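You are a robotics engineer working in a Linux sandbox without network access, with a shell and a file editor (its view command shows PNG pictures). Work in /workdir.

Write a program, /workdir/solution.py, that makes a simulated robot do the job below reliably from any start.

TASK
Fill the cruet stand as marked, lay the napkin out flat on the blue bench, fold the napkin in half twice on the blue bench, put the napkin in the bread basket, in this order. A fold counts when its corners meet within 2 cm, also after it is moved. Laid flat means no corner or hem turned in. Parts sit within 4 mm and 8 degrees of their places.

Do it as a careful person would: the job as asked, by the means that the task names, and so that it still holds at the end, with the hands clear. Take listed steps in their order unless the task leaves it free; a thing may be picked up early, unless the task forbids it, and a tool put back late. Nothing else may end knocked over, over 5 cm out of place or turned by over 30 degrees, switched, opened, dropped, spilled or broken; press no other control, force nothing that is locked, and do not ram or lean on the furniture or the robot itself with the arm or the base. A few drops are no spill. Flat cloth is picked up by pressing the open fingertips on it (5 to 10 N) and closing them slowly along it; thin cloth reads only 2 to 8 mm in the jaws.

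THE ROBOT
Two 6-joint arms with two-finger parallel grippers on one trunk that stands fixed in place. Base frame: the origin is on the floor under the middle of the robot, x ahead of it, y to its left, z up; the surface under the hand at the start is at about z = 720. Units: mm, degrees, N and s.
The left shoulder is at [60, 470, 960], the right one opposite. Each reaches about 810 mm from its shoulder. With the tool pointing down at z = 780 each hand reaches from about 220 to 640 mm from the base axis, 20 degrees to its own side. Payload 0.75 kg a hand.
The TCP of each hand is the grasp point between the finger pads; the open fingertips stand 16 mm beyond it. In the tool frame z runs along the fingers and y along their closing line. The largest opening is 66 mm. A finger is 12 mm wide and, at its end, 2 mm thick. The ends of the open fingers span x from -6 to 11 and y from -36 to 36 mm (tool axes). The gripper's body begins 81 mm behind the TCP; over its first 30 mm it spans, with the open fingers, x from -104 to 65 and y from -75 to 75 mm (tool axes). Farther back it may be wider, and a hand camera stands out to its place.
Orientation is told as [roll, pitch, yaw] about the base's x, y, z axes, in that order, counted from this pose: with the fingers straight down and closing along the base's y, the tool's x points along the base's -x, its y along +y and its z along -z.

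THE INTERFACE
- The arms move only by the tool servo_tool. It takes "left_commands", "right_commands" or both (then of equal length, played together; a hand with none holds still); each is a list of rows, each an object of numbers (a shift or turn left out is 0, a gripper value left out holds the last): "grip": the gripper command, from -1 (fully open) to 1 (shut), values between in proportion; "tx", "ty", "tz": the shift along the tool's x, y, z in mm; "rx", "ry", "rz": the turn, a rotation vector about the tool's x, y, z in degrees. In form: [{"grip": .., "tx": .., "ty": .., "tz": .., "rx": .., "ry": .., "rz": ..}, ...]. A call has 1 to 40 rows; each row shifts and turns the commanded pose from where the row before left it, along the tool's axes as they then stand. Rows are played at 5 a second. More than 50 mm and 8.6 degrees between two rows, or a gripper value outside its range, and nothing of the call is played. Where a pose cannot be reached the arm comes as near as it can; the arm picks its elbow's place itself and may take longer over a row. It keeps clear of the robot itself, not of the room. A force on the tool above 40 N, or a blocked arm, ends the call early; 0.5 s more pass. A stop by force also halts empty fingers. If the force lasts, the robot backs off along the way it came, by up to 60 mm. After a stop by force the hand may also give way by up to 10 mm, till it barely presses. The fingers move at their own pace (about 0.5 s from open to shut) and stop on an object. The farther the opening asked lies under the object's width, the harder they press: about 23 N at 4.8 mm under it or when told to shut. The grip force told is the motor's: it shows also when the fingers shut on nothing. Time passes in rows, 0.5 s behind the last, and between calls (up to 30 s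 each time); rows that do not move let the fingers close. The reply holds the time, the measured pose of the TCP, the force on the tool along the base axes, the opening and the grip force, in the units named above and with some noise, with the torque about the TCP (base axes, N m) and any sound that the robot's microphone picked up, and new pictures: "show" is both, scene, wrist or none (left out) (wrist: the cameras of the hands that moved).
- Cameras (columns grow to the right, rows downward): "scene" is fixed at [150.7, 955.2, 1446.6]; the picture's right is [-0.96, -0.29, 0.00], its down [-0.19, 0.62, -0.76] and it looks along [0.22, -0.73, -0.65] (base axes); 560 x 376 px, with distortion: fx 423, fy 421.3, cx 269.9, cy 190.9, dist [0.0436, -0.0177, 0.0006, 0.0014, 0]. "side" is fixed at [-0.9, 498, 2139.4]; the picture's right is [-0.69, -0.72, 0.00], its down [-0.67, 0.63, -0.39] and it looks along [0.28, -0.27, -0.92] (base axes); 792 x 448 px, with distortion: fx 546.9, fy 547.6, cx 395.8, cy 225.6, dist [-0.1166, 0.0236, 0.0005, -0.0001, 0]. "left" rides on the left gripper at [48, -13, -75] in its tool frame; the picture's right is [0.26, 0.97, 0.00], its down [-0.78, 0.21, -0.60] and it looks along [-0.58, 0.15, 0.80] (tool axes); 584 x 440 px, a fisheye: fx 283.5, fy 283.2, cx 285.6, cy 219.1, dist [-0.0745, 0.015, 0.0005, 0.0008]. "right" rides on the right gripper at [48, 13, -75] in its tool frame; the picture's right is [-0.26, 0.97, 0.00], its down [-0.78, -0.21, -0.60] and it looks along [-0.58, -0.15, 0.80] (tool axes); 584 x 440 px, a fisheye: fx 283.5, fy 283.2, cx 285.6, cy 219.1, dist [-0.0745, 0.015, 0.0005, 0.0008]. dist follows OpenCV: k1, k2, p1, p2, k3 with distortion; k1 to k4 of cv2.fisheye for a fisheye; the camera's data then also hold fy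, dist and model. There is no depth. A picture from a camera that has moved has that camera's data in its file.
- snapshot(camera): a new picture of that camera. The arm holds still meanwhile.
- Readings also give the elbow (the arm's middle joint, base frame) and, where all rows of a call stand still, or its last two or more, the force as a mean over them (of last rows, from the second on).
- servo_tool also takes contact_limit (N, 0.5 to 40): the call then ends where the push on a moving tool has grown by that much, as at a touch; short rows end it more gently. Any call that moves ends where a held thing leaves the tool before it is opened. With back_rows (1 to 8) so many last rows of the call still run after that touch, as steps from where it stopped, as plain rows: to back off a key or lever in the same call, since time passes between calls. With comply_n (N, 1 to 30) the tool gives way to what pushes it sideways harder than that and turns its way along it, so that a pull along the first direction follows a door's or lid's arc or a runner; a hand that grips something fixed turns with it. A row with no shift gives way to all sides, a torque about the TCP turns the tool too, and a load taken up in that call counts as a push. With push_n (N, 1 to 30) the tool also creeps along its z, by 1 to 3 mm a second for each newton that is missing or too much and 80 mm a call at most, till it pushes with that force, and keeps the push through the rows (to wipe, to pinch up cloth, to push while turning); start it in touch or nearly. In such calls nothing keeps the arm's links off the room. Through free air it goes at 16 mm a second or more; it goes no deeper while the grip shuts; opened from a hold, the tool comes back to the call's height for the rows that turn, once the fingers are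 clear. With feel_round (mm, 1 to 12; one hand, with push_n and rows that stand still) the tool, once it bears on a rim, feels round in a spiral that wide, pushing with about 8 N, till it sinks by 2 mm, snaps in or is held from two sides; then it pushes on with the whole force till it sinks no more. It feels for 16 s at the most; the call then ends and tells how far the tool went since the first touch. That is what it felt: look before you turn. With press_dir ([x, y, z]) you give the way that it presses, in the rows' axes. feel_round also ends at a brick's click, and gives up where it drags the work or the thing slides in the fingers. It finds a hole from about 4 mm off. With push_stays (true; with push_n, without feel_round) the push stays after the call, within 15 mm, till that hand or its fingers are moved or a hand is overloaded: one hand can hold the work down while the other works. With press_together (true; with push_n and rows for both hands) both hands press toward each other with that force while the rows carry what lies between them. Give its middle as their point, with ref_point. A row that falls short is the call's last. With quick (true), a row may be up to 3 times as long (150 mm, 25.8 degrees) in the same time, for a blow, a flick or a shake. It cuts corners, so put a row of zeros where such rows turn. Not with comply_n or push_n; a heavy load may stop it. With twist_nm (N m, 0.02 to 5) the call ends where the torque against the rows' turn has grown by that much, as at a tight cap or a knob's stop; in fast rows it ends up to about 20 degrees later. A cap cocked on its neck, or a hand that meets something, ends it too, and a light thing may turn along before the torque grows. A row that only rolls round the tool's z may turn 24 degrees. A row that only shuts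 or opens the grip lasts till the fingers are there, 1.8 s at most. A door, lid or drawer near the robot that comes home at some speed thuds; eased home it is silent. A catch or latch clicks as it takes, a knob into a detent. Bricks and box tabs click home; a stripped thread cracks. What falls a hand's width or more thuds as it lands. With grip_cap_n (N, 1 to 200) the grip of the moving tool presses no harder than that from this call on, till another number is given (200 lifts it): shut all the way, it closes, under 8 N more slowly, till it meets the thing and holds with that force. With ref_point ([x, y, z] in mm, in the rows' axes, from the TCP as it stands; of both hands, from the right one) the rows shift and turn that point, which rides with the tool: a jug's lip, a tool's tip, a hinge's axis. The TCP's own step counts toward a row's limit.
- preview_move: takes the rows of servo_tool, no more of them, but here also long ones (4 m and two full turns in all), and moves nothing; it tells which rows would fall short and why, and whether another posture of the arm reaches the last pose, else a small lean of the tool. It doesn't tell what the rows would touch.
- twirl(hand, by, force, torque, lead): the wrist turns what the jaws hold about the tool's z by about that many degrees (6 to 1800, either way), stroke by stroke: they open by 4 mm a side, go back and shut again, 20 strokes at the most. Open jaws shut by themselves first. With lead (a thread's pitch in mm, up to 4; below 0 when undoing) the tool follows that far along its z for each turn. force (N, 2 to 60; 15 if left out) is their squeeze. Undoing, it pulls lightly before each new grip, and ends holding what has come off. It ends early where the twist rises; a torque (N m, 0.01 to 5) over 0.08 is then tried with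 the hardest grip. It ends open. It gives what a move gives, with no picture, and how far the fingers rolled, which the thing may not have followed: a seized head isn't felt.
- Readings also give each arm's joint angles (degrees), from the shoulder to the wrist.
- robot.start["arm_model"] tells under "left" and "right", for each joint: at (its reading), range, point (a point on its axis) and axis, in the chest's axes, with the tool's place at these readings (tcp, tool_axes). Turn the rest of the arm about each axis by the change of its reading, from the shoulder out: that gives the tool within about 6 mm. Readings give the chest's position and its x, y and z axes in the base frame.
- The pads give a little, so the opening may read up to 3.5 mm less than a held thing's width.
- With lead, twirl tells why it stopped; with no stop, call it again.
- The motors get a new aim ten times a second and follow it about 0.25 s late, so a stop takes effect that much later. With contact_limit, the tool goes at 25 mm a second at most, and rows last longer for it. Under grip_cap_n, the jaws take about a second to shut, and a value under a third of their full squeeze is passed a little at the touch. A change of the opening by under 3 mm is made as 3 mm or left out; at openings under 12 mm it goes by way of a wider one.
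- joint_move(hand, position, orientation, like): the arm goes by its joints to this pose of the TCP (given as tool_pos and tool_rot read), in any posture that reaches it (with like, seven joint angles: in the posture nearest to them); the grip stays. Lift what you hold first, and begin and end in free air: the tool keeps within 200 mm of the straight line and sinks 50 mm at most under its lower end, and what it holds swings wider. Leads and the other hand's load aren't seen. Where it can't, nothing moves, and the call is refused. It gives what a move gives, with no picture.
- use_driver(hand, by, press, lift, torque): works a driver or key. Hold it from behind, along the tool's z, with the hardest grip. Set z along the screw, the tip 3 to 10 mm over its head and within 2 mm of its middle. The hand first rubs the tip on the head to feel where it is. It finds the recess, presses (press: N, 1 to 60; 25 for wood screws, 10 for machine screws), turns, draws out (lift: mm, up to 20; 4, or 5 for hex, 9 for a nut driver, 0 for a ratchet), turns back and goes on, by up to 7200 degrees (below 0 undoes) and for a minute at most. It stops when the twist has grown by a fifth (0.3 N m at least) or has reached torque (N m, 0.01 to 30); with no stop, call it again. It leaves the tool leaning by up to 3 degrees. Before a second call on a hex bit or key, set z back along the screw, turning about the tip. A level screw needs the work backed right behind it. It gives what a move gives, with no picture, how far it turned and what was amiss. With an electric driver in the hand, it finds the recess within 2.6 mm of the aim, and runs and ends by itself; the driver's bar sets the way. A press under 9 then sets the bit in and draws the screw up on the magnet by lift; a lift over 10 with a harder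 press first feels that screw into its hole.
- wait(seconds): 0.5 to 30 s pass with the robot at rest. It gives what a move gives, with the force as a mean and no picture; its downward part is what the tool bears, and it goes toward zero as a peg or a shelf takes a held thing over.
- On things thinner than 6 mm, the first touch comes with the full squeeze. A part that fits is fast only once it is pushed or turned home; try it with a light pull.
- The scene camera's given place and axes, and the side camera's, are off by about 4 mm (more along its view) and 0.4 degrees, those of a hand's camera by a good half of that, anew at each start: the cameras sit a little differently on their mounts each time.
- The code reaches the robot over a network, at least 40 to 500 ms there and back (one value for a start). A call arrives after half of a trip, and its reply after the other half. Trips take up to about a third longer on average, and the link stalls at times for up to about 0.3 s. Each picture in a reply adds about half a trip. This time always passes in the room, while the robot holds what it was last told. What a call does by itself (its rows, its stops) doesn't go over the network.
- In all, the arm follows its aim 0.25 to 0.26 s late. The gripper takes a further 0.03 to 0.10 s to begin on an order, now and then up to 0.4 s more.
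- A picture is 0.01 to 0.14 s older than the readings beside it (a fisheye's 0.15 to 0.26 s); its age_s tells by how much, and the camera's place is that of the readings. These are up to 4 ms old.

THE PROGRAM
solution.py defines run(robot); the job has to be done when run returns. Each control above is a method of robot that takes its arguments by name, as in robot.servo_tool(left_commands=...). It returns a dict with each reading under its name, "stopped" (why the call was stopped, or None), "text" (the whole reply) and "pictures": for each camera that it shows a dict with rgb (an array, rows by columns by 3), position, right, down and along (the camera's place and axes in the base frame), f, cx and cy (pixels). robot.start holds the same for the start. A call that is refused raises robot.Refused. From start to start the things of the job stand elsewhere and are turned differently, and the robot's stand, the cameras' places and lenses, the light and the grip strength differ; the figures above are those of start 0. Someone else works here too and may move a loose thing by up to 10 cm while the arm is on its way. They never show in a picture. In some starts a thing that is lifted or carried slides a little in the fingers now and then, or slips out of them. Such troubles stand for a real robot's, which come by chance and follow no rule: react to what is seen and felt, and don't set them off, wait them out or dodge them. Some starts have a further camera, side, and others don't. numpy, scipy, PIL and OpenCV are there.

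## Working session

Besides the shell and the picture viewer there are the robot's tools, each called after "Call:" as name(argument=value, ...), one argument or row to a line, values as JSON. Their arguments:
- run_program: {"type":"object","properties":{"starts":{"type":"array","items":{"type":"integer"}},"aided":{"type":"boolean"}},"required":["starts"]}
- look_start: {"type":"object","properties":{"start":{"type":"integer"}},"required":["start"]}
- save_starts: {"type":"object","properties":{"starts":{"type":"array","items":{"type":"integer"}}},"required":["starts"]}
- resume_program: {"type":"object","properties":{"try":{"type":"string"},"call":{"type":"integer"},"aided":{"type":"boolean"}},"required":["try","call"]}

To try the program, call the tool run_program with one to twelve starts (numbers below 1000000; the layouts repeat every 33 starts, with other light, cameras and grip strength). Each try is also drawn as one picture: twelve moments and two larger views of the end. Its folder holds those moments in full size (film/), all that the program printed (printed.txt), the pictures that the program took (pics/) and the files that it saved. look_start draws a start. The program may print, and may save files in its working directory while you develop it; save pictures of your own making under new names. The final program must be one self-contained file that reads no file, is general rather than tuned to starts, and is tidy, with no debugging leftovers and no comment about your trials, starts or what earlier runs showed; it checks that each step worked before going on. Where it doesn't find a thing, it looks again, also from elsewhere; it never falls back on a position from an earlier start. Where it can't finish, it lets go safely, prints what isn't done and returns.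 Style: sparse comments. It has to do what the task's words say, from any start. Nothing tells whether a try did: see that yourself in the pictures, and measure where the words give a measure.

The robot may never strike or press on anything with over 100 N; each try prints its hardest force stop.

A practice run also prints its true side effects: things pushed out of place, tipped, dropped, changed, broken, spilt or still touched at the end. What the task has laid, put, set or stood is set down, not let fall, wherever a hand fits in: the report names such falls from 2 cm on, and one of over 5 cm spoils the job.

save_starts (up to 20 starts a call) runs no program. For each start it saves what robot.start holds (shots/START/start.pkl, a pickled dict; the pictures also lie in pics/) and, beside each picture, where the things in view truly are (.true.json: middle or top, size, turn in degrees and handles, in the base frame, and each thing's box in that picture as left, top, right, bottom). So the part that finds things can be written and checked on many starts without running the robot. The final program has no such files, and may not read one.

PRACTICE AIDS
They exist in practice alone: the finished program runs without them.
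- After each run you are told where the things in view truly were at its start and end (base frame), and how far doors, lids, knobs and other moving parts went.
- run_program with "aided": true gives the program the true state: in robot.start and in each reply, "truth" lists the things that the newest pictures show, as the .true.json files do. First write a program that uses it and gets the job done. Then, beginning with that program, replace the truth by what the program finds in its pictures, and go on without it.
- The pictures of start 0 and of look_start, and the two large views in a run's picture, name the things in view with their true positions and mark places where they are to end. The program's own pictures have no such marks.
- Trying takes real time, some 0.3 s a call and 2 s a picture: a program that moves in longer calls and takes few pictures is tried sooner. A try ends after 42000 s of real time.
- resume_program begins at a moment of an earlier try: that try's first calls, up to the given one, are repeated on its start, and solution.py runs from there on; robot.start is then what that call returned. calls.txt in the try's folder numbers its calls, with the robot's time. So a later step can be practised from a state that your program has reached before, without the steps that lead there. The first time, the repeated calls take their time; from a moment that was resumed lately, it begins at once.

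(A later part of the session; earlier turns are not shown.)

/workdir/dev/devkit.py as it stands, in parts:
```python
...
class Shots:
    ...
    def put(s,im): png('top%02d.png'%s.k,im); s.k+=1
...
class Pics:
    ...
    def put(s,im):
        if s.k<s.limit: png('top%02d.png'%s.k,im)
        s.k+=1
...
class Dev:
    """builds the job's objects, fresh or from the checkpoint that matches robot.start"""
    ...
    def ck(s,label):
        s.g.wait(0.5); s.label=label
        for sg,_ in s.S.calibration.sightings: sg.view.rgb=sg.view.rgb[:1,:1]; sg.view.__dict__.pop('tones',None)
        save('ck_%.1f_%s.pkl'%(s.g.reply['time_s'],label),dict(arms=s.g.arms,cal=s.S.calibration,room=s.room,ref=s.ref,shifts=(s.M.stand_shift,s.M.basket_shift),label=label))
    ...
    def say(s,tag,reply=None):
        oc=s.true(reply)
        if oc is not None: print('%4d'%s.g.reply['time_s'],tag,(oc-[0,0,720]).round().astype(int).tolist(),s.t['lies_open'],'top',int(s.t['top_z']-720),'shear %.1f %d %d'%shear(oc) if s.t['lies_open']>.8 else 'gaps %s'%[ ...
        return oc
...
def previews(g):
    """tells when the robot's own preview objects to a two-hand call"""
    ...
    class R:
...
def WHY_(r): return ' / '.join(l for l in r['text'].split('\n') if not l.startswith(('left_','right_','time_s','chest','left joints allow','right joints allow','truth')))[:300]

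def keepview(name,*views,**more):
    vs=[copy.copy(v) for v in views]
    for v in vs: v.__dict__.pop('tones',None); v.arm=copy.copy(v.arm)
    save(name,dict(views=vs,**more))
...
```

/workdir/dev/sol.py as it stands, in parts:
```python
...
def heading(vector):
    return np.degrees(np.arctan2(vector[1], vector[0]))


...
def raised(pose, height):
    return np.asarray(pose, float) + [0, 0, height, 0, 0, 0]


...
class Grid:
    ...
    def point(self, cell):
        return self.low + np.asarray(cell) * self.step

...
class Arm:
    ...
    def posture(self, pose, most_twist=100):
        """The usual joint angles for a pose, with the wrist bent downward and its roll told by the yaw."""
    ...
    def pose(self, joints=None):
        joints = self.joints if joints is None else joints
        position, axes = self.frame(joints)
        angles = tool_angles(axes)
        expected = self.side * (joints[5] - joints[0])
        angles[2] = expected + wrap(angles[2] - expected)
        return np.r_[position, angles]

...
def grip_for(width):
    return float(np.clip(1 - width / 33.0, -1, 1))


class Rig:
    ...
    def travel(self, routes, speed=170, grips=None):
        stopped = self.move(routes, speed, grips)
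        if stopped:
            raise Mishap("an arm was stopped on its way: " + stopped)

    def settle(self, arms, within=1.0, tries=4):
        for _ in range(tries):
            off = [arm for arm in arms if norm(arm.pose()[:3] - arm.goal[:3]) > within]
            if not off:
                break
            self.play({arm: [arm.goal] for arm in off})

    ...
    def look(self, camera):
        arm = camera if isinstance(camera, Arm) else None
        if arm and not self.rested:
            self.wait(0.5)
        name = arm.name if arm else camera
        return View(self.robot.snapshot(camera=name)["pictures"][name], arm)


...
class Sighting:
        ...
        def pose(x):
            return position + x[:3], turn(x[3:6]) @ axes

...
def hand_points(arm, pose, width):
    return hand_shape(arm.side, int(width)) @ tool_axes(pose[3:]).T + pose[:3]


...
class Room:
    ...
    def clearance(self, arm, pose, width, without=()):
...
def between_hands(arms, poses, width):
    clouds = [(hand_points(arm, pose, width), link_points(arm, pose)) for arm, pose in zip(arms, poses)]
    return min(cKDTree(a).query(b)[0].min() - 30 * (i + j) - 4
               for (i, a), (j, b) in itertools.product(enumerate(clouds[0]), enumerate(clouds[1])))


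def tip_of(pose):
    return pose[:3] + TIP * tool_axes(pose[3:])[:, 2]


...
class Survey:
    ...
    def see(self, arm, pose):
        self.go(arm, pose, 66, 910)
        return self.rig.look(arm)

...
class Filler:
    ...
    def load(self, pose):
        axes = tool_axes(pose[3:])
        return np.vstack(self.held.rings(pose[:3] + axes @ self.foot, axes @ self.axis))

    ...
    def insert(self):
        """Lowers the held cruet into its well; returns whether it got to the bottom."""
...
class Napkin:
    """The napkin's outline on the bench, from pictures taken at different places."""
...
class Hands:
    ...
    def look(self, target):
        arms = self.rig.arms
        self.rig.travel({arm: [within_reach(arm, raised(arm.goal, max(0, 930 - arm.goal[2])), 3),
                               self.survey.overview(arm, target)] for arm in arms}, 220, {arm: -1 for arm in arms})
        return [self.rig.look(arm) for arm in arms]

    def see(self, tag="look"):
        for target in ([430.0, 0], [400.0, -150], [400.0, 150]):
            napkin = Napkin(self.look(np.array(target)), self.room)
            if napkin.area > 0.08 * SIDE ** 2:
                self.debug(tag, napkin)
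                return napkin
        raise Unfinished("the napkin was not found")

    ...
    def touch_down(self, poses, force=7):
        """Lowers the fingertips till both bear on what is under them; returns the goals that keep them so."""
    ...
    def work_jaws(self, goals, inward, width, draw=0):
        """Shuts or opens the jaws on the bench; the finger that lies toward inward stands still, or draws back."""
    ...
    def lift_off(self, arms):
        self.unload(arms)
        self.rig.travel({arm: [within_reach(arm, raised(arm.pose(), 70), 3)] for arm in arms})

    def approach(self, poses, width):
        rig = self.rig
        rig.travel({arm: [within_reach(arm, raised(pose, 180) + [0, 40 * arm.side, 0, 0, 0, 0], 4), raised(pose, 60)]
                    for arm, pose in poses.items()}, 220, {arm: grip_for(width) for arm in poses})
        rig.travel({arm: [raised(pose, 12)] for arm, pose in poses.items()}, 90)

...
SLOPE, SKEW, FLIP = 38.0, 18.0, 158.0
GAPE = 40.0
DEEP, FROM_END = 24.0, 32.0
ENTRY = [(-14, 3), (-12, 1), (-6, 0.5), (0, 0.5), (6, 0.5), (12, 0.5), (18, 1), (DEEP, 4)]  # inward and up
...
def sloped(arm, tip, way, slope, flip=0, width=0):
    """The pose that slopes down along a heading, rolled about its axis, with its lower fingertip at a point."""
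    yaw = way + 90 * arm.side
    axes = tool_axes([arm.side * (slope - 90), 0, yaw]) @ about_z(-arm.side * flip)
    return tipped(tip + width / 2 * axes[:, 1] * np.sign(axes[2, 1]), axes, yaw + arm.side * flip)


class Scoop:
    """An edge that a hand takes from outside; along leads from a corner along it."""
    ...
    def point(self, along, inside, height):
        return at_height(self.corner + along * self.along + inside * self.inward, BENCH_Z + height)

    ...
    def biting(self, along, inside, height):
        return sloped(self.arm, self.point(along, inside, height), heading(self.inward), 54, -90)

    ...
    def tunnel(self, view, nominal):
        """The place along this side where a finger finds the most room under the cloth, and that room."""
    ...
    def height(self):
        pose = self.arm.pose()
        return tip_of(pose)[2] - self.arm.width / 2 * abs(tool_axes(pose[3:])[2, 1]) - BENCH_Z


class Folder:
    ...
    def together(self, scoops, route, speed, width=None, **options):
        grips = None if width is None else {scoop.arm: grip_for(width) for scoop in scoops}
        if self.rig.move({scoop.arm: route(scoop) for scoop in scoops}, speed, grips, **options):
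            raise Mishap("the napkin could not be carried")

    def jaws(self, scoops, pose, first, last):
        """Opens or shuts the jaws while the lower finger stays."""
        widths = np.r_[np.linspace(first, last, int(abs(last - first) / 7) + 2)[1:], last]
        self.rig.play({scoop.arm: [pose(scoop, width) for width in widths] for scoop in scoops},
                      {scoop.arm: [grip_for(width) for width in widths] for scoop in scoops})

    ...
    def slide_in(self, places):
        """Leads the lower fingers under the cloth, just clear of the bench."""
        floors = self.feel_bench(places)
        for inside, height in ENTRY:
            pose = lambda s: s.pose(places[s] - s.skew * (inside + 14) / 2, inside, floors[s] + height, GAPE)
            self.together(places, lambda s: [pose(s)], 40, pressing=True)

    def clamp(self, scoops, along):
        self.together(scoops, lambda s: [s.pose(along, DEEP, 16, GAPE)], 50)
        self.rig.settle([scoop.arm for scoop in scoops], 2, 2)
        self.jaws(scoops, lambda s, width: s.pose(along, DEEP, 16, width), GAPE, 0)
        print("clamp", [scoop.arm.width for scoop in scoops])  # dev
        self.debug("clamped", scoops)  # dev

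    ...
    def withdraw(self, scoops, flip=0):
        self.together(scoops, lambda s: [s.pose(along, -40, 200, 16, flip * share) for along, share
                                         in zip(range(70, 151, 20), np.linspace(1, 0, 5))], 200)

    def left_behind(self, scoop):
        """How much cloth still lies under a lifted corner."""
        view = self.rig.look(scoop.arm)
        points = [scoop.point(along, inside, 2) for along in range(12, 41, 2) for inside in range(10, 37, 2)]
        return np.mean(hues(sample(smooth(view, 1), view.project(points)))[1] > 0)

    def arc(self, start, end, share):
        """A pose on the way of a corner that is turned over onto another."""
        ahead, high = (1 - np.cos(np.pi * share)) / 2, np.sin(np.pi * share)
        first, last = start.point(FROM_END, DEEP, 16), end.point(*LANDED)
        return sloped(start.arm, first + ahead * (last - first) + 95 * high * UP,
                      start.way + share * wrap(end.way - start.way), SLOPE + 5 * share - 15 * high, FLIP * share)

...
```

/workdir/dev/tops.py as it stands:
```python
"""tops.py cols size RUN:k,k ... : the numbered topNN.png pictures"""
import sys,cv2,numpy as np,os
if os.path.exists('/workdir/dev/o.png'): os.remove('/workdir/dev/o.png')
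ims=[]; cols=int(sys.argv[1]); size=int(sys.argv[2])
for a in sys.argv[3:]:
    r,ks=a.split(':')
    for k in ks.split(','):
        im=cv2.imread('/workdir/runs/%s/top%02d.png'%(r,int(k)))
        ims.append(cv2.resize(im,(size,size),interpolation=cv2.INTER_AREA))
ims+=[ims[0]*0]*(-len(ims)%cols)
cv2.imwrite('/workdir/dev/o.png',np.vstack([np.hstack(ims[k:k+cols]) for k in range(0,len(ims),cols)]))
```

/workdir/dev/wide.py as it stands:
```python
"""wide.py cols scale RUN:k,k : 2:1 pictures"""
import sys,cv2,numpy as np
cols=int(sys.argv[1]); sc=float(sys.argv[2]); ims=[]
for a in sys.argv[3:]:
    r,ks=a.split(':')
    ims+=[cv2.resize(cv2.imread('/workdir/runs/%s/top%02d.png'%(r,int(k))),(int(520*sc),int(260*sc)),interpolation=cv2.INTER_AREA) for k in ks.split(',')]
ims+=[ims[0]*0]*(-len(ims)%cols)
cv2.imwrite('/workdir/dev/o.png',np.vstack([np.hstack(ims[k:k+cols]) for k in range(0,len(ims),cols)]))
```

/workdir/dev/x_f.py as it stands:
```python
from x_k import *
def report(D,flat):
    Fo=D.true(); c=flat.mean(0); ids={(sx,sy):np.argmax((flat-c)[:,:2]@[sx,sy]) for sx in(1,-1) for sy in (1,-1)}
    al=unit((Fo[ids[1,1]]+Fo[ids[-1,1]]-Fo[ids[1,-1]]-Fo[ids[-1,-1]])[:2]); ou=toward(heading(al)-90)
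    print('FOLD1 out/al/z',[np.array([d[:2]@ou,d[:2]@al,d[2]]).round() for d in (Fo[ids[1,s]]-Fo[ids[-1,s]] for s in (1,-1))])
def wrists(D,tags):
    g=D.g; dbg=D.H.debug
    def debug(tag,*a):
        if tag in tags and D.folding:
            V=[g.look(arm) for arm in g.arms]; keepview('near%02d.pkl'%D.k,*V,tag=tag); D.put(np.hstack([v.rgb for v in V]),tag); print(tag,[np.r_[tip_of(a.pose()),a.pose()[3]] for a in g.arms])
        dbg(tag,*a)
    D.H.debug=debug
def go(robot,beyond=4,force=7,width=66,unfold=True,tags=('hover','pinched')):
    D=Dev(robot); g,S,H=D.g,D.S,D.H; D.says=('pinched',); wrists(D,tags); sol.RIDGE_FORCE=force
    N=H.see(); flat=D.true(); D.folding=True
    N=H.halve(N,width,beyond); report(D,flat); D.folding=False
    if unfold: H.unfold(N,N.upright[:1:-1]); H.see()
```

View /workdir/dev/o.png

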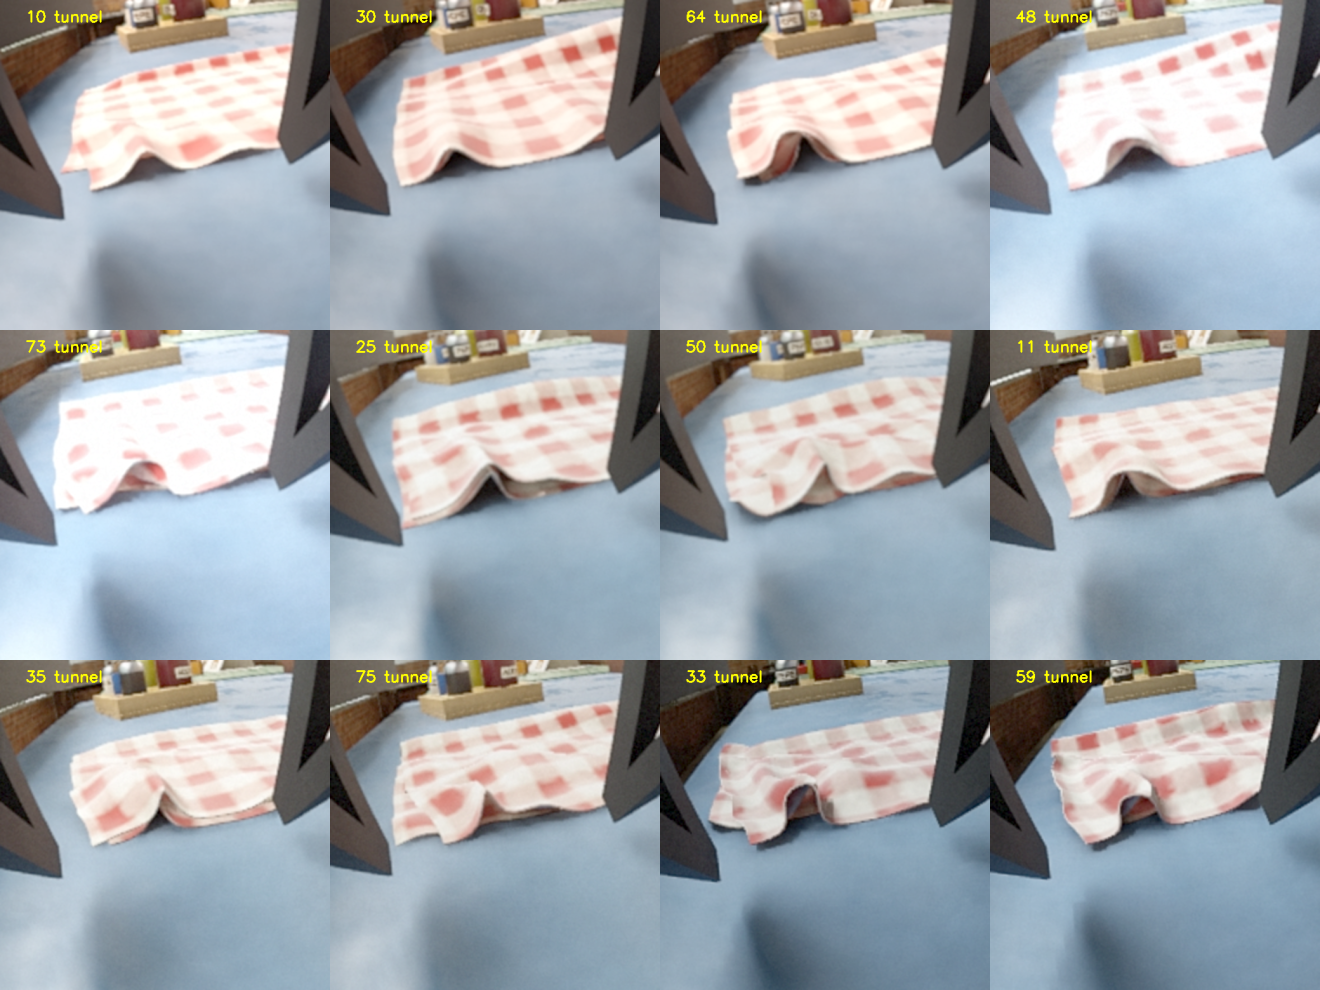

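```bash
cd /workdir/dev; python3 - <<'E'
import glob,pickle,sys
from devkit import *
for d in sorted(glob.glob('/workdir/runs/120_*')):
    print(d[-2:],[(int(f.split('near')[1][:-4]),pickle.load(open(f,'rb'))['tag']) for f in sorted(glob.glob(d+'/near*.pkl')) if pickle.load(open(f,'rb'))['tag']!='flat'])
E
python3 wide.py 2 1.2 120_start34:28,29 120_start37:46,47 120_start40:9,10 120_start43:23,24 120_start45:73,74; sed -n 1,172p parts/30_room.py | sed -n '1,40p;140,172p'
```

```text
34 [(8, 'strip'), (9, 'strip'), (28, 'strip'), (29, 'strip'), (36, 'square'), (40, 'stowed'), (62, 'strip'), (63, 'strip'), (70, 'square')]
36 [(31, 'strip'), (32, 'strip'), (57, 'strip'), (58, 'strip')]
37 [(46, 'strip'), (47, 'strip'), (54, 'square'), (58, 'stowed'), (71, 'strip'), (72, 'strip'), (79, 'square')]
40 [(9, 'strip'), (10, 'strip'), (17, 'square'), (40, 'strip'), (41, 'strip')]
43 [(23, 'strip'), (24, 'strip'), (31, 'square'), (35, 'stowed'), (48, 'strip'), (49, 'strip'), (62, 'square'), (66, 'stowed')]
45 [(9, 'strip'), (10, 'strip'), (18, 'square'), (33, 'strip'), (34, 'strip'), (73, 'strip'), (74, 'strip'), (85, 'square'), (89, 'stowed')]


# ---------------------------------------------------------------- clearance

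TIP = 16.0
TOUCH_Z = BENCH_Z + 3
DECK_EDGE, DECK_TOP = 181.0, 838.0
PEDESTAL_RADIUS, PEDESTAL_TOP = 105.0, 920.0
BASKET_HALF, BASKET_FLOOR, BASKET_RIM = 125.0, BENCH_Z + 6, BENCH_Z + 30


def box_surface(x, y, z, step):
    axes = [np.linspace(a, b, int(abs(b - a) / step) + 2) for a, b in (x, y, z)]
    points = np.stack(np.meshgrid(*axes, indexing="ij"), -1)
    inner = np.zeros(points.shape[:3], bool)
    inner[1:-1, 1:-1, 1:-1] = True
    return points[~inner]


@functools.lru_cache(None)
def hand_shape(side, width):
    """Points on the gripper in the tool frame."""
    parts = [box_surface((-28, 25), (-75, 75), (-97, -72), 14),
             box_surface((25, 65), (-26 * side, 0), (-92, -68), 14),
             box_surface((-117, -40), (-28, 28), (-137, -93), 16),
             box_surface((-40, 25), (-25, 25), (-225, -97), 20)]
    for sign, z in itertools.product((1, -1), np.linspace(-72, TIP, 12)):
        low, high, thick = (np.interp(z, (-72, -50, -25, 0, TIP), values)
                            for values in ((-28, -24, -17, -8, -6), (28, 28, 20, 13, 11), (24, 22, 15, 8, 3)))
        parts.append([[x, sign * (width / 2 + y), z] for x in np.linspace(low, high, 4) for y in (0, thick)])
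    return np.vstack(parts)


def hand_points(arm, pose, width):
    return hand_shape(arm.side, int(width)) @ tool_axes(pose[3:]).T + pose[:3]


def link_points(arm, pose):
    """Points along the middles of the forearm and the upper arm."""
    q = arm.posture(pose)[0] + arm.errors[:6]
def between_hands(arms, poses, width):
    clouds = [(hand_points(arm, pose, width), link_points(arm, pose)) for arm, pose in zip(arms, poses)]
    return min(cKDTree(a).query(b)[0].min() - 30 * (i + j) - 4
               for (i, a), (j, b) in itertools.product(enumerate(clouds[0]), enumerate(clouds[1])))


def tip_of(pose):
    return pose[:3] + TIP * tool_axes(pose[3:])[:, 2]


def tipped(tip, axes, yaw):
    """The pose with the fingertips at a point, its yaw near the given one."""
    angles = tool_angles(axes)
    angles[2] = yaw + wrap(angles[2] - yaw)
    return np.r_[tip - TIP * axes[:, 2], angles]


def leaned(arm, pose, spare=14):
    """The pose, leaning outward about the fingertips as far as the reach asks."""
    tip, axes = tip_of(pose), tool_axes(pose[3:])
    hinge = np.cross(unit(np.r_[tip[:2] - arm.shoulder[:2], 0]), UP)
    best = (-999, pose)
    for tilt in range(0, 46 if tip[2] < BENCH_Z + 60 else 76, 3):
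        moved = tipped(tip, turn(tilt * hinge) @ axes, pose[5])
        room = arm.posture(moved)[1]
        if room > (spare if tip[2] > BENCH_Z + 120 else 5):
            return moved
        best = max(best, (room - tilt / 10, moved), key=lambda entry: entry[0])
    return best[1]


def leaning(arm, tip, yaw):
    return leaned(arm, tipped(tip, tool_axes([0, 0, yaw]), yaw))
```

View /workdir/dev/o.png

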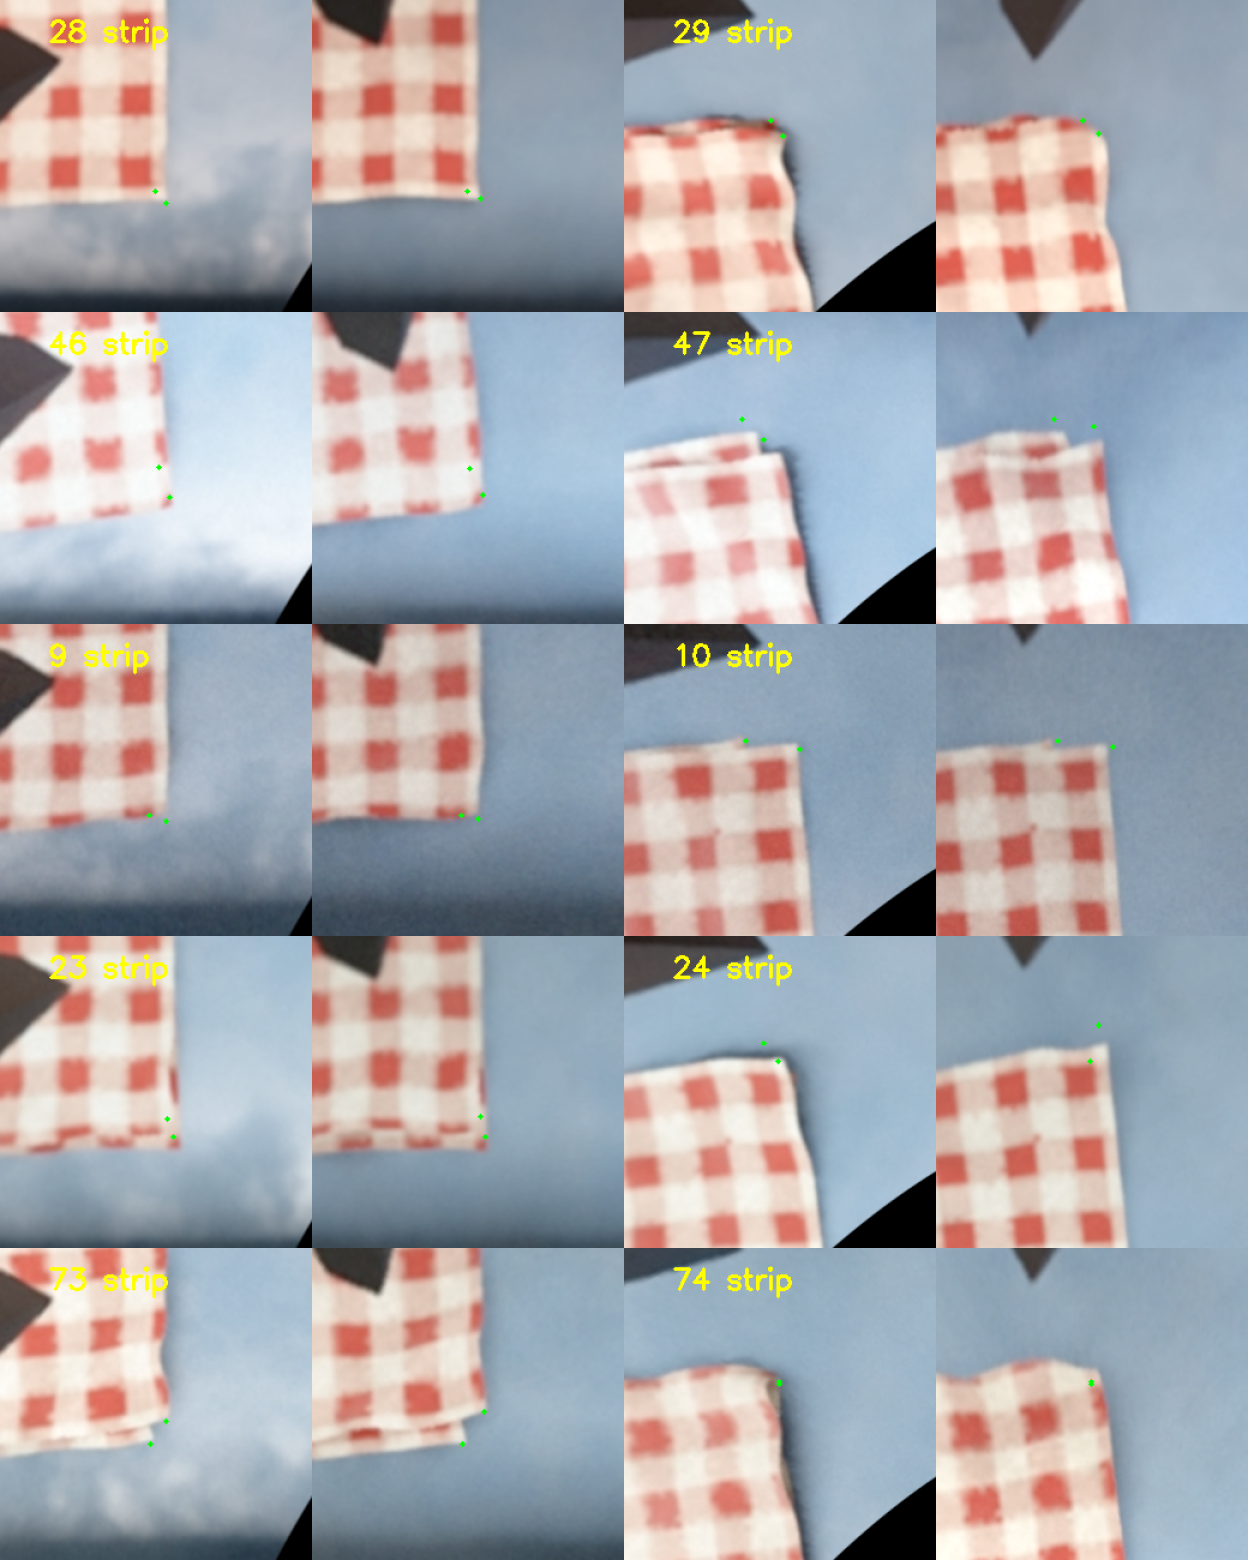

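```bash
cd /workdir/dev; cat > h5.py <<'E'
from devkit import *
d=pickle.load(open(glob.glob('/workdir/runs/121_start34/ck_*fold1.3.pkl')[0],'rb')); L,R=d['arms']; room=d['room']; e=pickle.load(open('/workdir/runs/121_start34/look03.pkl','rb')); N=Napkin(e['views'],e['room'])
fl,nl,nr,fr=N.upright; print(N.upright); s=Scoop(R,nr,fr-nr,N.middle)
for inside in (50,65,80):
  for slope in (54,62,70,80,90):
    out=[]
    for flip in (90,-90):
        p=sloped(L,s.point(49,inside,7),heading(-s.inward),slope,flip)
        out.append('reach %3.0f clear %3.0f low %3.0f gap %3.0f %3.0f q6 %4.0f'%(L.posture(p)[1],room.clearance(L,p,66),hand_points(L,p,66)[:-192,2].min()-720,*[between_hands((L,R),(p,s.pose(50,24,h,w)),50) for h,w in((10,40),(4,28))],L.posture(p)[0][5]))
    print(inside,slope,' | '.join(out))
print(L.posture(Scoop(L,nl,fl-nl,N.middle).pose(40,0,5,40)))
E
python3 h5.py
```

```text
[[574.6  90.9]
 [238.4  62.4]
 [255.2 -92.9]
 [588.3 -64.5]]
50 54 reach   7 clear  26 low  26 gap   6   6 q6  100 | reach   7 clear  33 low  37 gap   9   9 q6  -80
50 62 reach  13 clear  35 low  48 gap   4   4 q6  135 | reach  13 clear  36 low  51 gap   1   7 q6  -45
50 70 reach  22 clear  38 low  69 gap  -0   4 q6  151 | reach  22 clear  39 low  64 gap  -3  -3 q6  -29
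50 80 reach  15 clear  40 low  89 gap  -1  -1 q6  160 | reach  18 clear  40 low  78 gap  -0  -0 q6  -20
50 90 reach  10 clear  42 low  91 gap  -2  -3 q6  164 | reach  10 clear  42 low  91 gap  -3  -2 q6  -16
65 54 reach   7 clear  26 low  26 gap  18  18 q6   92 | reach   7 clear  32 low  37 gap  22  23 q6  -88
65 62 reach  12 clear  34 low  48 gap  14  15 q6  130 | reach  12 clear  34 low  51 gap   9  18 q6  -50
65 70 reach  22 clear  37 low  69 gap   8  12 q6  149 | reach  22 clear  37 low  64 gap  -1   2 q6  -31
65 80 reach  16 clear  39 low  89 gap  -1   3 q6  159 | reach  20 clear  39 low  78 gap  -2  -2 q6  -21
65 90 reach  11 clear  40 low  91 gap  -1  -2 q6  164 | reach  14 clear  41 low  91 gap  -2  -2 q6  -16
80 54 reach   7 clear  26 low  26 gap  32  31 q6   84 | reach   7 clear  30 low  37 gap  33  36 q6  -96
80 62 reach  10 clear  32 low  48 gap  28  29 q6  126 | reach  10 clear  33 low  51 gap  16  26 q6  -54
80 70 reach  20 clear  35 low  69 gap  21  26 q6  147 | reach  20 clear  36 low  64 gap   2   9 q6  -33
80 80 reach  17 clear  38 low  89 gap   4  12 q6  158 | reach  23 clear  38 low  78 gap  -2  -2 q6  -22
80 90 reach  12 clear  39 low  91 gap  -0  -2 q6  163 | reach  17 clear  39 low  91 gap  -2  -2 q6  -17
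(array([ 45.2,  40.4, 116.2,  99. ,  45.7, -55.5]), np.float64(1.040918612958194))
```

```bash
cd /workdir/dev; cat > x_a2.py <<'E'
from x_f import *
def probe(robot,widths=(58,52,46),force=10,along=49,inside=75):
    D=Dev(robot); g,S,H,K=D.g,D.S,D.H,D.K; D.zooms=True; D.says=('tunnel',)
    N=H.see('fold1'); fl,nl,nr,fr=N.upright; s=Scoop(g.right,nr,fr-nr,N.middle); arm=g.left
    pose=sloped(arm,s.point(along,inside,6),heading(-s.inward),70,90)
    K.together([s],lambda s:[s.biting(along,-70,200)+[20,0,0,0,0,0],s.biting(along,-35,60),s.biting(along,-35,16)],200,66)
    H.approach({arm:raised(pose,12)},66); g.settle([arm],1.5,3); H.touch_down({arm:pose},force); D.say('down')
    for w in widths+(66,):
        H.work_jaws({arm:arm.goal},{arm:s.along},w); print(w,arm.width,arm.force,tip_of(arm.pose())); v=g.look(g.right); print(s.tunnel(v,along+5),s.hem(v,np.arange(0,110,6.))); K.debug('tunnel',[s])
    H.lift_off([arm]); K.debug('tunnel',[s])
E
cat > /workdir/solution.py <<'E'
import sys; sys.path.insert(0,'/workdir/dev')
from x_a2 import *
def run(robot): probe(robot)
E
```

```text
(no output)
```

Call:
resume_program(
  try="121_start34",
  call=519,
  aided=true,
)

```text
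start 34: the program ran to its end; ended at 775 s after 38 calls; force stops 0; side effects: none; picture: runs/123_start34/film.png
truly, at the start (base frame, mm): cruet stand middle [269.0, 304.0, 798.0], turned -81.0 degrees; oil flask middle [443.0, 280.0, 783.0], turned -5.0 degrees; vinegar flask middle [529.0, 405.0, 783.0], turned 166.0 degrees; salt shaker middle [552.0, 35.0, 752.0], turned 97.0 degrees; pepper shaker middle [425.0, 163.0, 752.0], turned -55.0 degrees; toothpick pot middle [415.0, 430.0, 753.0], turned -29.0 degrees; napkin middle [404.0, -35.0, 739.0], its own corners [[337.0, -41.0, 721.0], [445.0, -125.0, 722.0], [393.0, 58.0, 746.0], [335.0, 75.0, 721.0]], 20% lying open; blue bench top [440.0, -40.0, 720.0], turned -90.0 degrees; bread basket top [355.0, -360.0, 726.0], turned -90.0 degrees; bread basket middle [355.0, -360.0, 735.0], turned -90.0 degrees
truly, at the end (base frame, mm): cruet stand middle [323.0, 342.0, 798.0], turned -81.0 degrees; oil flask middle [343.0, 389.0, 791.0], turned -12.0 degrees; vinegar flask middle [357.0, 303.0, 791.0], turned -98.0 degrees; salt shaker middle [278.0, 391.0, 760.0], turned 81.0 degrees; pepper shaker middle [296.0, 280.0, 760.0], turned -26.0 degrees; toothpick pot middle [288.0, 336.0, 761.0], turned 32.0 degrees; napkin middle [410.0, 0.0, 723.0], its own corners [[251.0, -92.0, 721.0], [256.0, -95.0, 723.0], [585.0, -53.0, 726.0], [584.0, -57.0, 727.0]], 47% lying open; blue bench top [440.0, -40.0, 720.0], turned -90.0 degrees; bread basket top [383.0, -370.0, 726.0], turned -89.0 degrees; bread basket middle [383.0, -370.0, 735.0], turned -89.0 degrees
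 737 pic0 fold1 [[253, -88, 1], [258, -92, 3], [588, -58, 7], [587, -62, 7]] 0.48 top 24 gaps [6, 4]
   seen 0.482 [334. 156. 338. 156.]  [4. 3. 2. 7.] [5. 4.] [15, 14, 21, 17] [157. 158.]
 753 down [[257, -94, 1], [262, -97, 3], [588, -58, 6], [587, -61, 7]] 0.47 top 24 gaps [6, 3]
58 59.1 [-2.4  1.3 11.3] [299.8 -14.8 721.4]
(np.float64(49.0), np.float64(0.5)) [-12.5  -3.5  -3.   -3.5  -3.5  -4.   -4.   -4.5  -4.5  -4.5  -5.   -5.   -5.   -5.   -5.   -5.   -5.   -5.  -10.5]
 757 tunnel [[257, -94, 1], [262, -97, 3], [587, -57, 6], [587, -61, 7]] 0.47 top 25 gaps [6, 4]
52 51.2 [-1.7  1.   9.6] [301.1 -14.2 721.4]
(np.float64(54.0), np.float64(0.5)) [-12.5  -3.   -2.5  -3.   -3.5  -3.5  -4.   -4.   -4.5  -4.   -4.5  -5.   -5.   -5.   -5.5  -5.   -5.   -5.  -11. ]
 760 tunnel [[257, -92, 1], [261, -95, 3], [587, -57, 6], [587, -61, 7]] 0.46 top 25 gaps [5, 4]
46 44.8 [-5.1  5.2 10.3] [302.3 -15.  721.6]
(np.float64(44.0), np.float64(1.5)) [-12.   -1.5  -1.   -1.5  -2.5  -3.   -3.5  -3.5  -3.5  -4.5  -4.5  -5.   -5.   -5.5  -5.5  -5.   -5.   -5.   -9.5]
 764 tunnel [[257, -90, 1], [260, -93, 3], [587, -57, 7], [586, -61, 7]] 0.46 top 24 gaps [4, 4]
66 65.5 [ 5.1 -6.3  0.9] [296.8 -13.3 721.3]
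(np.float64(54.0), np.float64(0.5)) [-12.5  -3.5  -3.   -3.   -3.5  -3.5  -3.5  -3.5  -3.5  -3.5  -3.5  -4.   -4.   -4.   -4.   -4.   -4.   -4.   -9.5]
 769 tunnel [[256, -95, 1], [260, -97, 3], [588, -57, 6], [587, -61, 6]] 0.47 top 25 gaps [4, 4]
 774 tunnel [[254, -93, 1], [259, -97, 3], [588, -57, 6], [587, -61, 7]] 0.47 top 25 gaps [6, 4]
```

```bash
cd /workdir/dev; python3 tops.py 3 400 123_start34:0,1,2,3,4,5
```

```text
(no output)
```

View /workdir/dev/o.png

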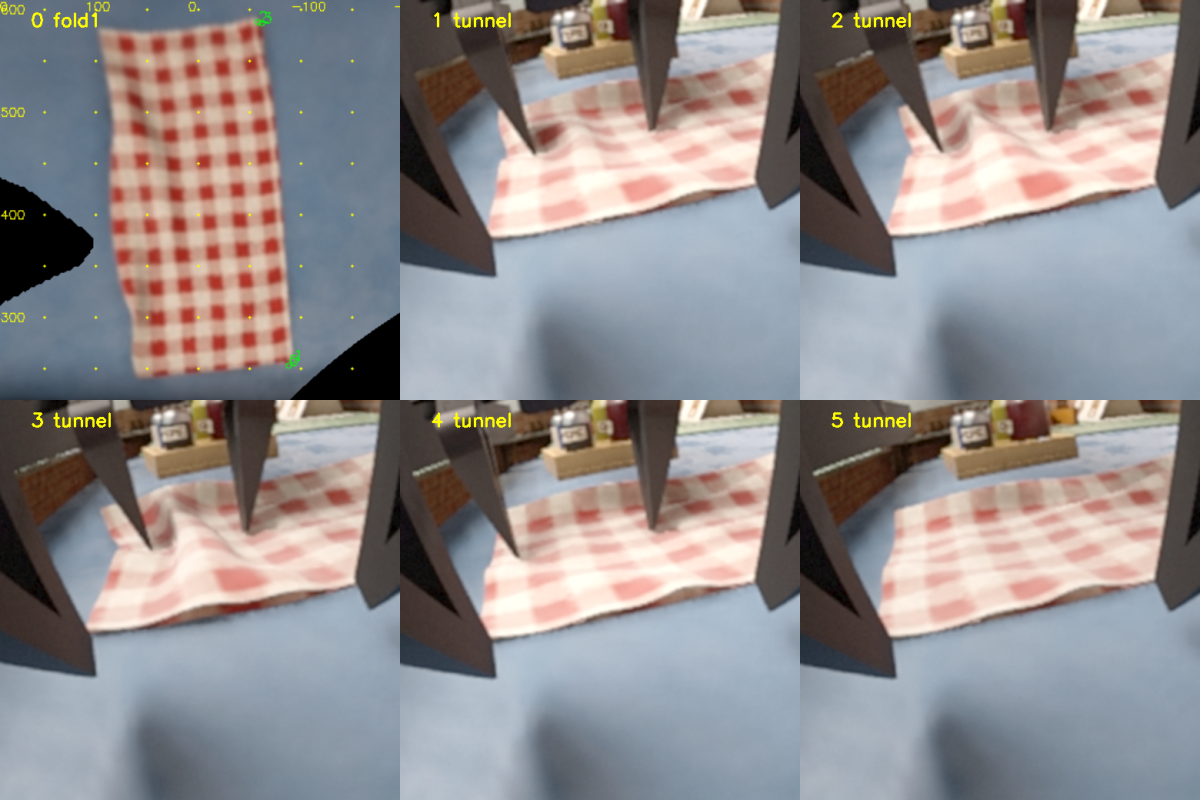

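```bash
cd /workdir/dev; cat > h5.py <<'E'
from devkit import *
d=pickle.load(open(glob.glob('/workdir/runs/121_start34/ck_*fold1.3.pkl')[0],'rb')); L,R=d['arms']; room=d['room']; e=pickle.load(open('/workdir/runs/121_start34/look03.pkl','rb')); N=Napkin(e['views'],e['room'])
fl,nl,nr,fr=N.upright; s=Scoop(R,nr,fr-nr,N.middle)
def gap(p,q,w):
    a,b=hand_points(L,p,52),hand_points(R,q,w); t=lambda a,b:cKDTree(a).query(b)[0].min()
    return '%2.0f/%2.0f/%2.0f'%(t(a[-192:],b[-192:]),t(a[:-192],b),t(a,b[:-192]))
for inside in (20,30):
  for slope in (42,46,50,54,60,66):
    out=[]
    for flip in (90,-90):
        p=sloped(L,s.point(54,inside,7),heading(-s.inward),slope,flip)
        out.append('reach %3.0f low %3.0f gap %s %s %s q %s'%(L.posture(p)[1],hand_points(L,p,66)[:-192,2].min()-720,*[gap(p,s.pose(54,i,h,w),w) for i,h,w in((24,10,40),(24,4,28),(14,4,28))],L.posture(p)[0][3:].round()))
    print(inside,slope,' | '.join(out))
E
python3 h5.py; sed -n 218,258p parts/10_base.py
```

```text
20 42 reach  -8 low  -7 gap  8/24/30 11/27/27 11/35/35 q [108.  23.  55.] | reach  -8 low  15 gap  8/20/20 10/29/29 10/36/36 q [ 108.   23. -125.]
20 46 reach   8 low   4 gap  8/19/24 11/21/21 10/28/28 q [91. 20. 72.] | reach   8 low  22 gap  8/13/13 10/23/23 10/30/30 q [  91.   20. -108.]
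20 50 reach   7 low  15 gap  9/14/19 10/15/15 10/22/22 q [70. 19. 93.] | reach   7 low  30 gap  8/ 7/ 7 11/19/19 11/23/23 q [ 70.  19. -87.]
20 54 reach   9 low  26 gap  8/10/11 10/ 9/ 9 10/17/17 q [ 49.  21. 114.] | reach   9 low  37 gap  9/ 5/ 5 10/12/12 10/19/19 q [ 49.  21. -66.]
20 60 reach  15 low  43 gap  8/ 4/ 7  8/ 7/ 7 10/ 8/ 8 q [ 27.  27. 137.] | reach  15 low  47 gap  8/ 2/ 2 10/ 5/ 5 10/ 9/ 9 q [ 27.  27. -43.]
20 66 reach  19 low  59 gap  5/ 2/ 4  5/ 4/ 4 10/ 7/ 7 q [ 15.  35. 149.] | reach  19 low  57 gap  6/ 3/ 3  6/ 3/ 3 10/ 4/ 4 q [ 15.  35. -31.]
30 42 reach -11 low  -7 gap  8/33/38 11/35/35 11/44/44 q [111.  24.  51.] | reach -11 low  15 gap  8/26/26 10/36/36 13/44/44 q [ 111.   24. -129.]
30 46 reach   5 low   4 gap  8/27/32 10/28/28 10/37/37 q [95. 21. 67.] | reach   5 low  22 gap  8/20/20 10/30/30 12/37/37 q [  95.   21. -113.]
30 50 reach   7 low  15 gap  8/21/26 10/22/22 10/30/30 q [74. 19. 88.] | reach   7 low  30 gap  8/14/14 11/23/23 12/31/31 q [ 74.  19. -92.]
30 54 reach   8 low  26 gap  8/16/20 10/17/17 10/24/24 q [ 53.  20. 110.] | reach   8 low  37 gap  8/ 7/ 7 10/19/19 11/23/23 q [ 53.  20. -70.]
30 60 reach  14 low  43 gap  8/ 9/ 9 10/ 8/ 8 10/15/15 q [ 29.  26. 134.] | reach  14 low  47 gap  7/ 3/ 3 10/ 9/ 9 11/14/14 q [ 29.  26. -46.]
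30 66 reach  20 low  59 gap  9/ 3/ 8 10/ 7/ 7 10/ 9/ 9 q [ 16.  34. 147.] | reach  20 low  57 gap  8/ 5/ 5 10/ 4/ 4 10/ 5/ 5 q [ 16.  34. -33.]
    def inverse(self, position, axes, near):
        """Joint angles for a pose, and how many degrees the elbow is from being stretched."""
        wrist = position - self.hand * axes[:, 2] - self.shoulder
        span, azimuth = norm(wrist), heading(wrist)
        cosine = (span ** 2 - self.upper ** 2 - self.fore ** 2) / (2 * self.upper * self.fore)
        bend = np.arccos(np.clip(cosine, -1, 1))
        lift = np.degrees(np.arctan2(norm(wrist[:2]), wrist[2])
                          - np.arctan2(self.fore * np.sin(bend), self.upper + self.fore * np.cos(bend)))
        bend = np.degrees(bend)
        rest = (about_z(azimuth) @ about_y(lift + bend)).T @ axes
        first, last = heading(rest[:, 2]), heading([-rest[2, 0], rest[2, 1]])
        middle = np.degrees(np.arccos(np.clip(rest[2, 2], -1, 1)))
        options = np.array([[-self.side * azimuth, lift - self.crank, bend + self.crank,
                             -self.side * (first + flip), middle * (1 - flip / 90), -self.side * (last + flip)]
                            for flip in (0, 180)])
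        options = near + wrap(options - near)
        q = options[np.argmin(np.abs(options - near)[:, 3:].sum(1))]
        return q, bend - 10 if cosine < 1 else -10 - 100 * (cosine - 1)

    def posture(self, pose, most_twist=100):
        """The usual joint angles for a pose, with the wrist bent downward and its roll told by the yaw."""
        roll = self.side * (pose[5] - heading(pose[:2] - self.shoulder[:2]))
        q, spare = self.solve(pose, np.array([0, 0, 90, 0, 80, roll]))
        if wrap(q[4]) < 0 or abs(q[3]) > 60:
            twist = wrap(q[3] + 180 * (wrap(q[4]) < 0))
            q, spare = self.solve(pose, np.array([0, 0, 90, twist, 60, roll - twist]))
        return q, min(spare, q[4] - 12, most_twist - abs(q[3]))

    def frame(self, joints=None, errors=None):
        errors = self.errors if errors is None else errors
        position, axes = self.forward((self.joints if joints is None else joints) + errors[:6])
        return position + errors[12:], axes

    def solve(self, pose, near):
        """The readings at which the tool truly has this pose, and how many degrees the joints have to spare."""
        q, spare = self.inverse(pose[:3] - self.errors[12:], tool_axes(pose[3:]), near + self.errors[:6])
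        # a stretched elbow may come back bent the wrong way
        q = q - self.errors[:6] + max(0, self.crank + 12 - q[2]) * np.array([0, -0.5, 1, 0, -0.5, 0])
        return q, min(spare, (q - self.limits[:, 0]).min(), (self.limits[:, 1] - q).min(), q[2] - self.crank - 10)

    def pose(self, joints=None):
```

```bash
cd /workdir/dev; cat > x_a2.py <<'E'
from x_f import *
def shot(D,tag,*arms):
    V=[D.g.look(a) for a in arms or D.g.arms]; keepview('near%02d.pkl'%D.k,*V,tag=tag,oc=D.say(tag)); D.put(np.hstack([(255*(v.rgb/255.)**.7).astype(np.uint8) for v in V]),tag)
def probe(robot,last=52,force=10,along=49,inside=25,slope=52,gape=28):
    D=Dev(robot); g,S,H,K=D.g,D.S,D.H,D.K; previews(g)
    N=H.see('fold1'); fl,nl,nr,fr=N.upright; s=Scoop(g.right,nr,fr-nr,N.middle,0); c=Scoop(g.left,nl,fl-nl,N.middle); arm=g.left
    ends={c:Scoop(g.left,fl,nl-fl,N.middle),s:Scoop(g.right,fr,nr-fr,N.middle,0)}
    print('reach',g.right.posture(s.pose(56,0,0,gape)),g.right.posture(ends[s].pose(49,20,10,0,FLIP,43)))
    pose=sloped(arm,s.point(along,inside,6),heading(-s.inward),slope,-90); place=along+(66-last)/2
    g.travel({g.right:[s.pose(place,-70,200,0,-45,46),s.pose(place,-24,65,0,-45,46),s.pose(place,-20,20,gape)],arm:[raised(pose,180),raised(pose,60),raised(pose,20)]},200,{g.right:grip_for(gape),arm:-1})
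    g.travel({arm:[raised(pose,8)]},60); g.settle([arm],1.5,3); H.touch_down({arm:pose},force); D.say('down')
    H.work_jaws({arm:arm.goal},{arm:s.along},last); print(arm.width,tip_of(arm.pose()),s.point(place,inside,0)); shot(D,'arched')
    K.together([s],lambda s:[s.pose(place,-16,5,gape)],100); g.settle([s.arm],1.5,3)
    K.together([s],lambda s:[s.pose(place,-16,-4,gape)],20,pressing=True); floor=s.height(); print('floor',floor)
    for i,h in ENTRY:
        K.together([s],lambda s:[s.pose(place,i,floor+h,gape)],40,pressing=True); x=WHY_(g.reply)
        if x: print(i,x)
    shot(D,'under')
    K.together([s],lambda s:[s.pose(place,DEEP,floor+8,gape)],40); K.jaws([s],lambda s,w:s.pose(place,DEEP,floor+8,w),gape,0); print('clamp',s.arm.width,tip_of(s.arm.pose()),s.point(place,DEEP,8)); shot(D,'clamped')
    H.work_jaws({arm:arm.goal},{arm:np.zeros(2)},66); H.lift_off([arm]); shot(D,'let')
    K.together([c],lambda s:[s.pose(along+4,-14,80,0,-45,46)],150,GAPE); K.slide_in({c:along+4}); K.clamp([c],along); D.ck('held')
    K.together(ends,lambda s:[s.pose(along+23,DEEP,68)],70); shot(D,'lifted'); print([K.left_behind(k) for k in ends])
    sol.FROM_END=along; sol.LANDED=(along-3,19,30)
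    K.together(ends,lambda s:[K.arc(s,ends[s],share) for share in np.linspace(0,1,13)[3:]],110); g.settle(g.arms,2,3); shot(D,'over')
    over=lambda s,i,h,w:s.pose(along-3,i,h,w,FLIP,SLOPE+5); e,f=ends.values()
    K.together([e,f],lambda s:[over(s,19,22 if s is e else 12,0)],60); shot(D,'laid')
    K.jaws([e],lambda s,w:over(s,19,22,w),0,30); K.together([e],lambda s:[over(s,-14,24,30),over(s,-25,70,30)],60); D.say('left off')
    K.jaws([f],lambda s,w:over(s,19,12,w),0,30); K.together([f],lambda s:[over(s,-14,12,30),over(s,-25,70,30)],60); shot(D,'right off')
    K.withdraw([e,f],FLIP); H.see('fold2')
E
cat > h5.py <<'E'
from devkit import *
d=pickle.load(open(glob.glob('/workdir/runs/121_start34/ck_*fold1.3.pkl')[0],'rb')); L,R=d['arms']; room=d['room']; e=pickle.load(open('/workdir/runs/121_start34/look03.pkl','rb')); N=Napkin(e['views'],e['room'])
fl,nl,nr,fr=N.upright
for skew in (0,6,12,18):
    s=Scoop(R,nr,fr-nr,N.middle,skew); f=Scoop(R,fr,nr-fr,N.middle,skew)
    print(skew,[(R.posture(p)[0][3:].round(),round(R.posture(p)[1]),round(room.clearance(R,p,28))) for p in (s.pose(56,-70,200,0,-45,46),s.pose(56,-20,20,28),s.pose(56,24,0,28),s.pose(72,24,68),f.pose(46,19,12,0,FLIP,43),f.pose(46,-25,70,30,FLIP,43))])
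print([L.posture(raised(sloped(L,s.point(49,25,6),heading(-s.inward),52,-90),h)) for h in (0,60,180)])
E
python3 h5.py
```

```text
0 [(array([ 56.,  47., -57.]), 35, 138), (array([102.,  43., -63.]), -2, 19), (array([107.,  41., -62.]), -7, 6), (array([ 95.,  40., -49.]), 5, 63), (array([ 54.,  54., 150.]), 4, 13), (array([ 52.,  57., 150.]), 16, 78)]
6 [(array([ 53.,  52., -60.]), 40, 138), (array([ 93.,  46., -59.]), 7, 18), (array([ 97.,  43., -58.]), 3, 6), (array([ 86.,  44., -45.]), 14, 63), (array([ 57.,  47., 150.]), 7, 13), (array([ 55.,  51., 151.]), 19, 74)]
12 [(array([ 51.,  57., -63.]), 45, 138), (array([ 84.,  49., -56.]), 16, 18), (array([ 88.,  46., -54.]), 12, 6), (array([ 78.,  48., -43.]), 22, 63), (array([ 61.,  41., 150.]), 10, 13), (array([ 58.,  44., 152.]), 21, 71)]
18 [(array([ 49.,  62., -66.]), 50, 139), (array([ 76.,  52., -53.]), 24, 19), (array([ 80.,  50., -51.]), 20, 6), (array([ 71.,  53., -41.]), 29, 63), (array([ 66.,  34., 150.]), 12, 13), (array([ 61.,  38., 153.]), 22, 69)]
[(array([ 60.6,  47.7,  89.6,  62.3,  19.2, -79. ]), np.float64(7.178247711495086)), (array([ 60.6,  39.8,  90.9,  45.6,  22.9, -61.4]), np.float64(10.944996126294871)), (array([ 60.6,  27.5,  86.5,  25.4,  36.4, -38.9]), np.float64(24.38721483114322))]
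```

```bash
cd /workdir/dev; sed -i 's/N.middle,0)/N.middle,6)/g' x_a2.py
```

```text
(no output)
```

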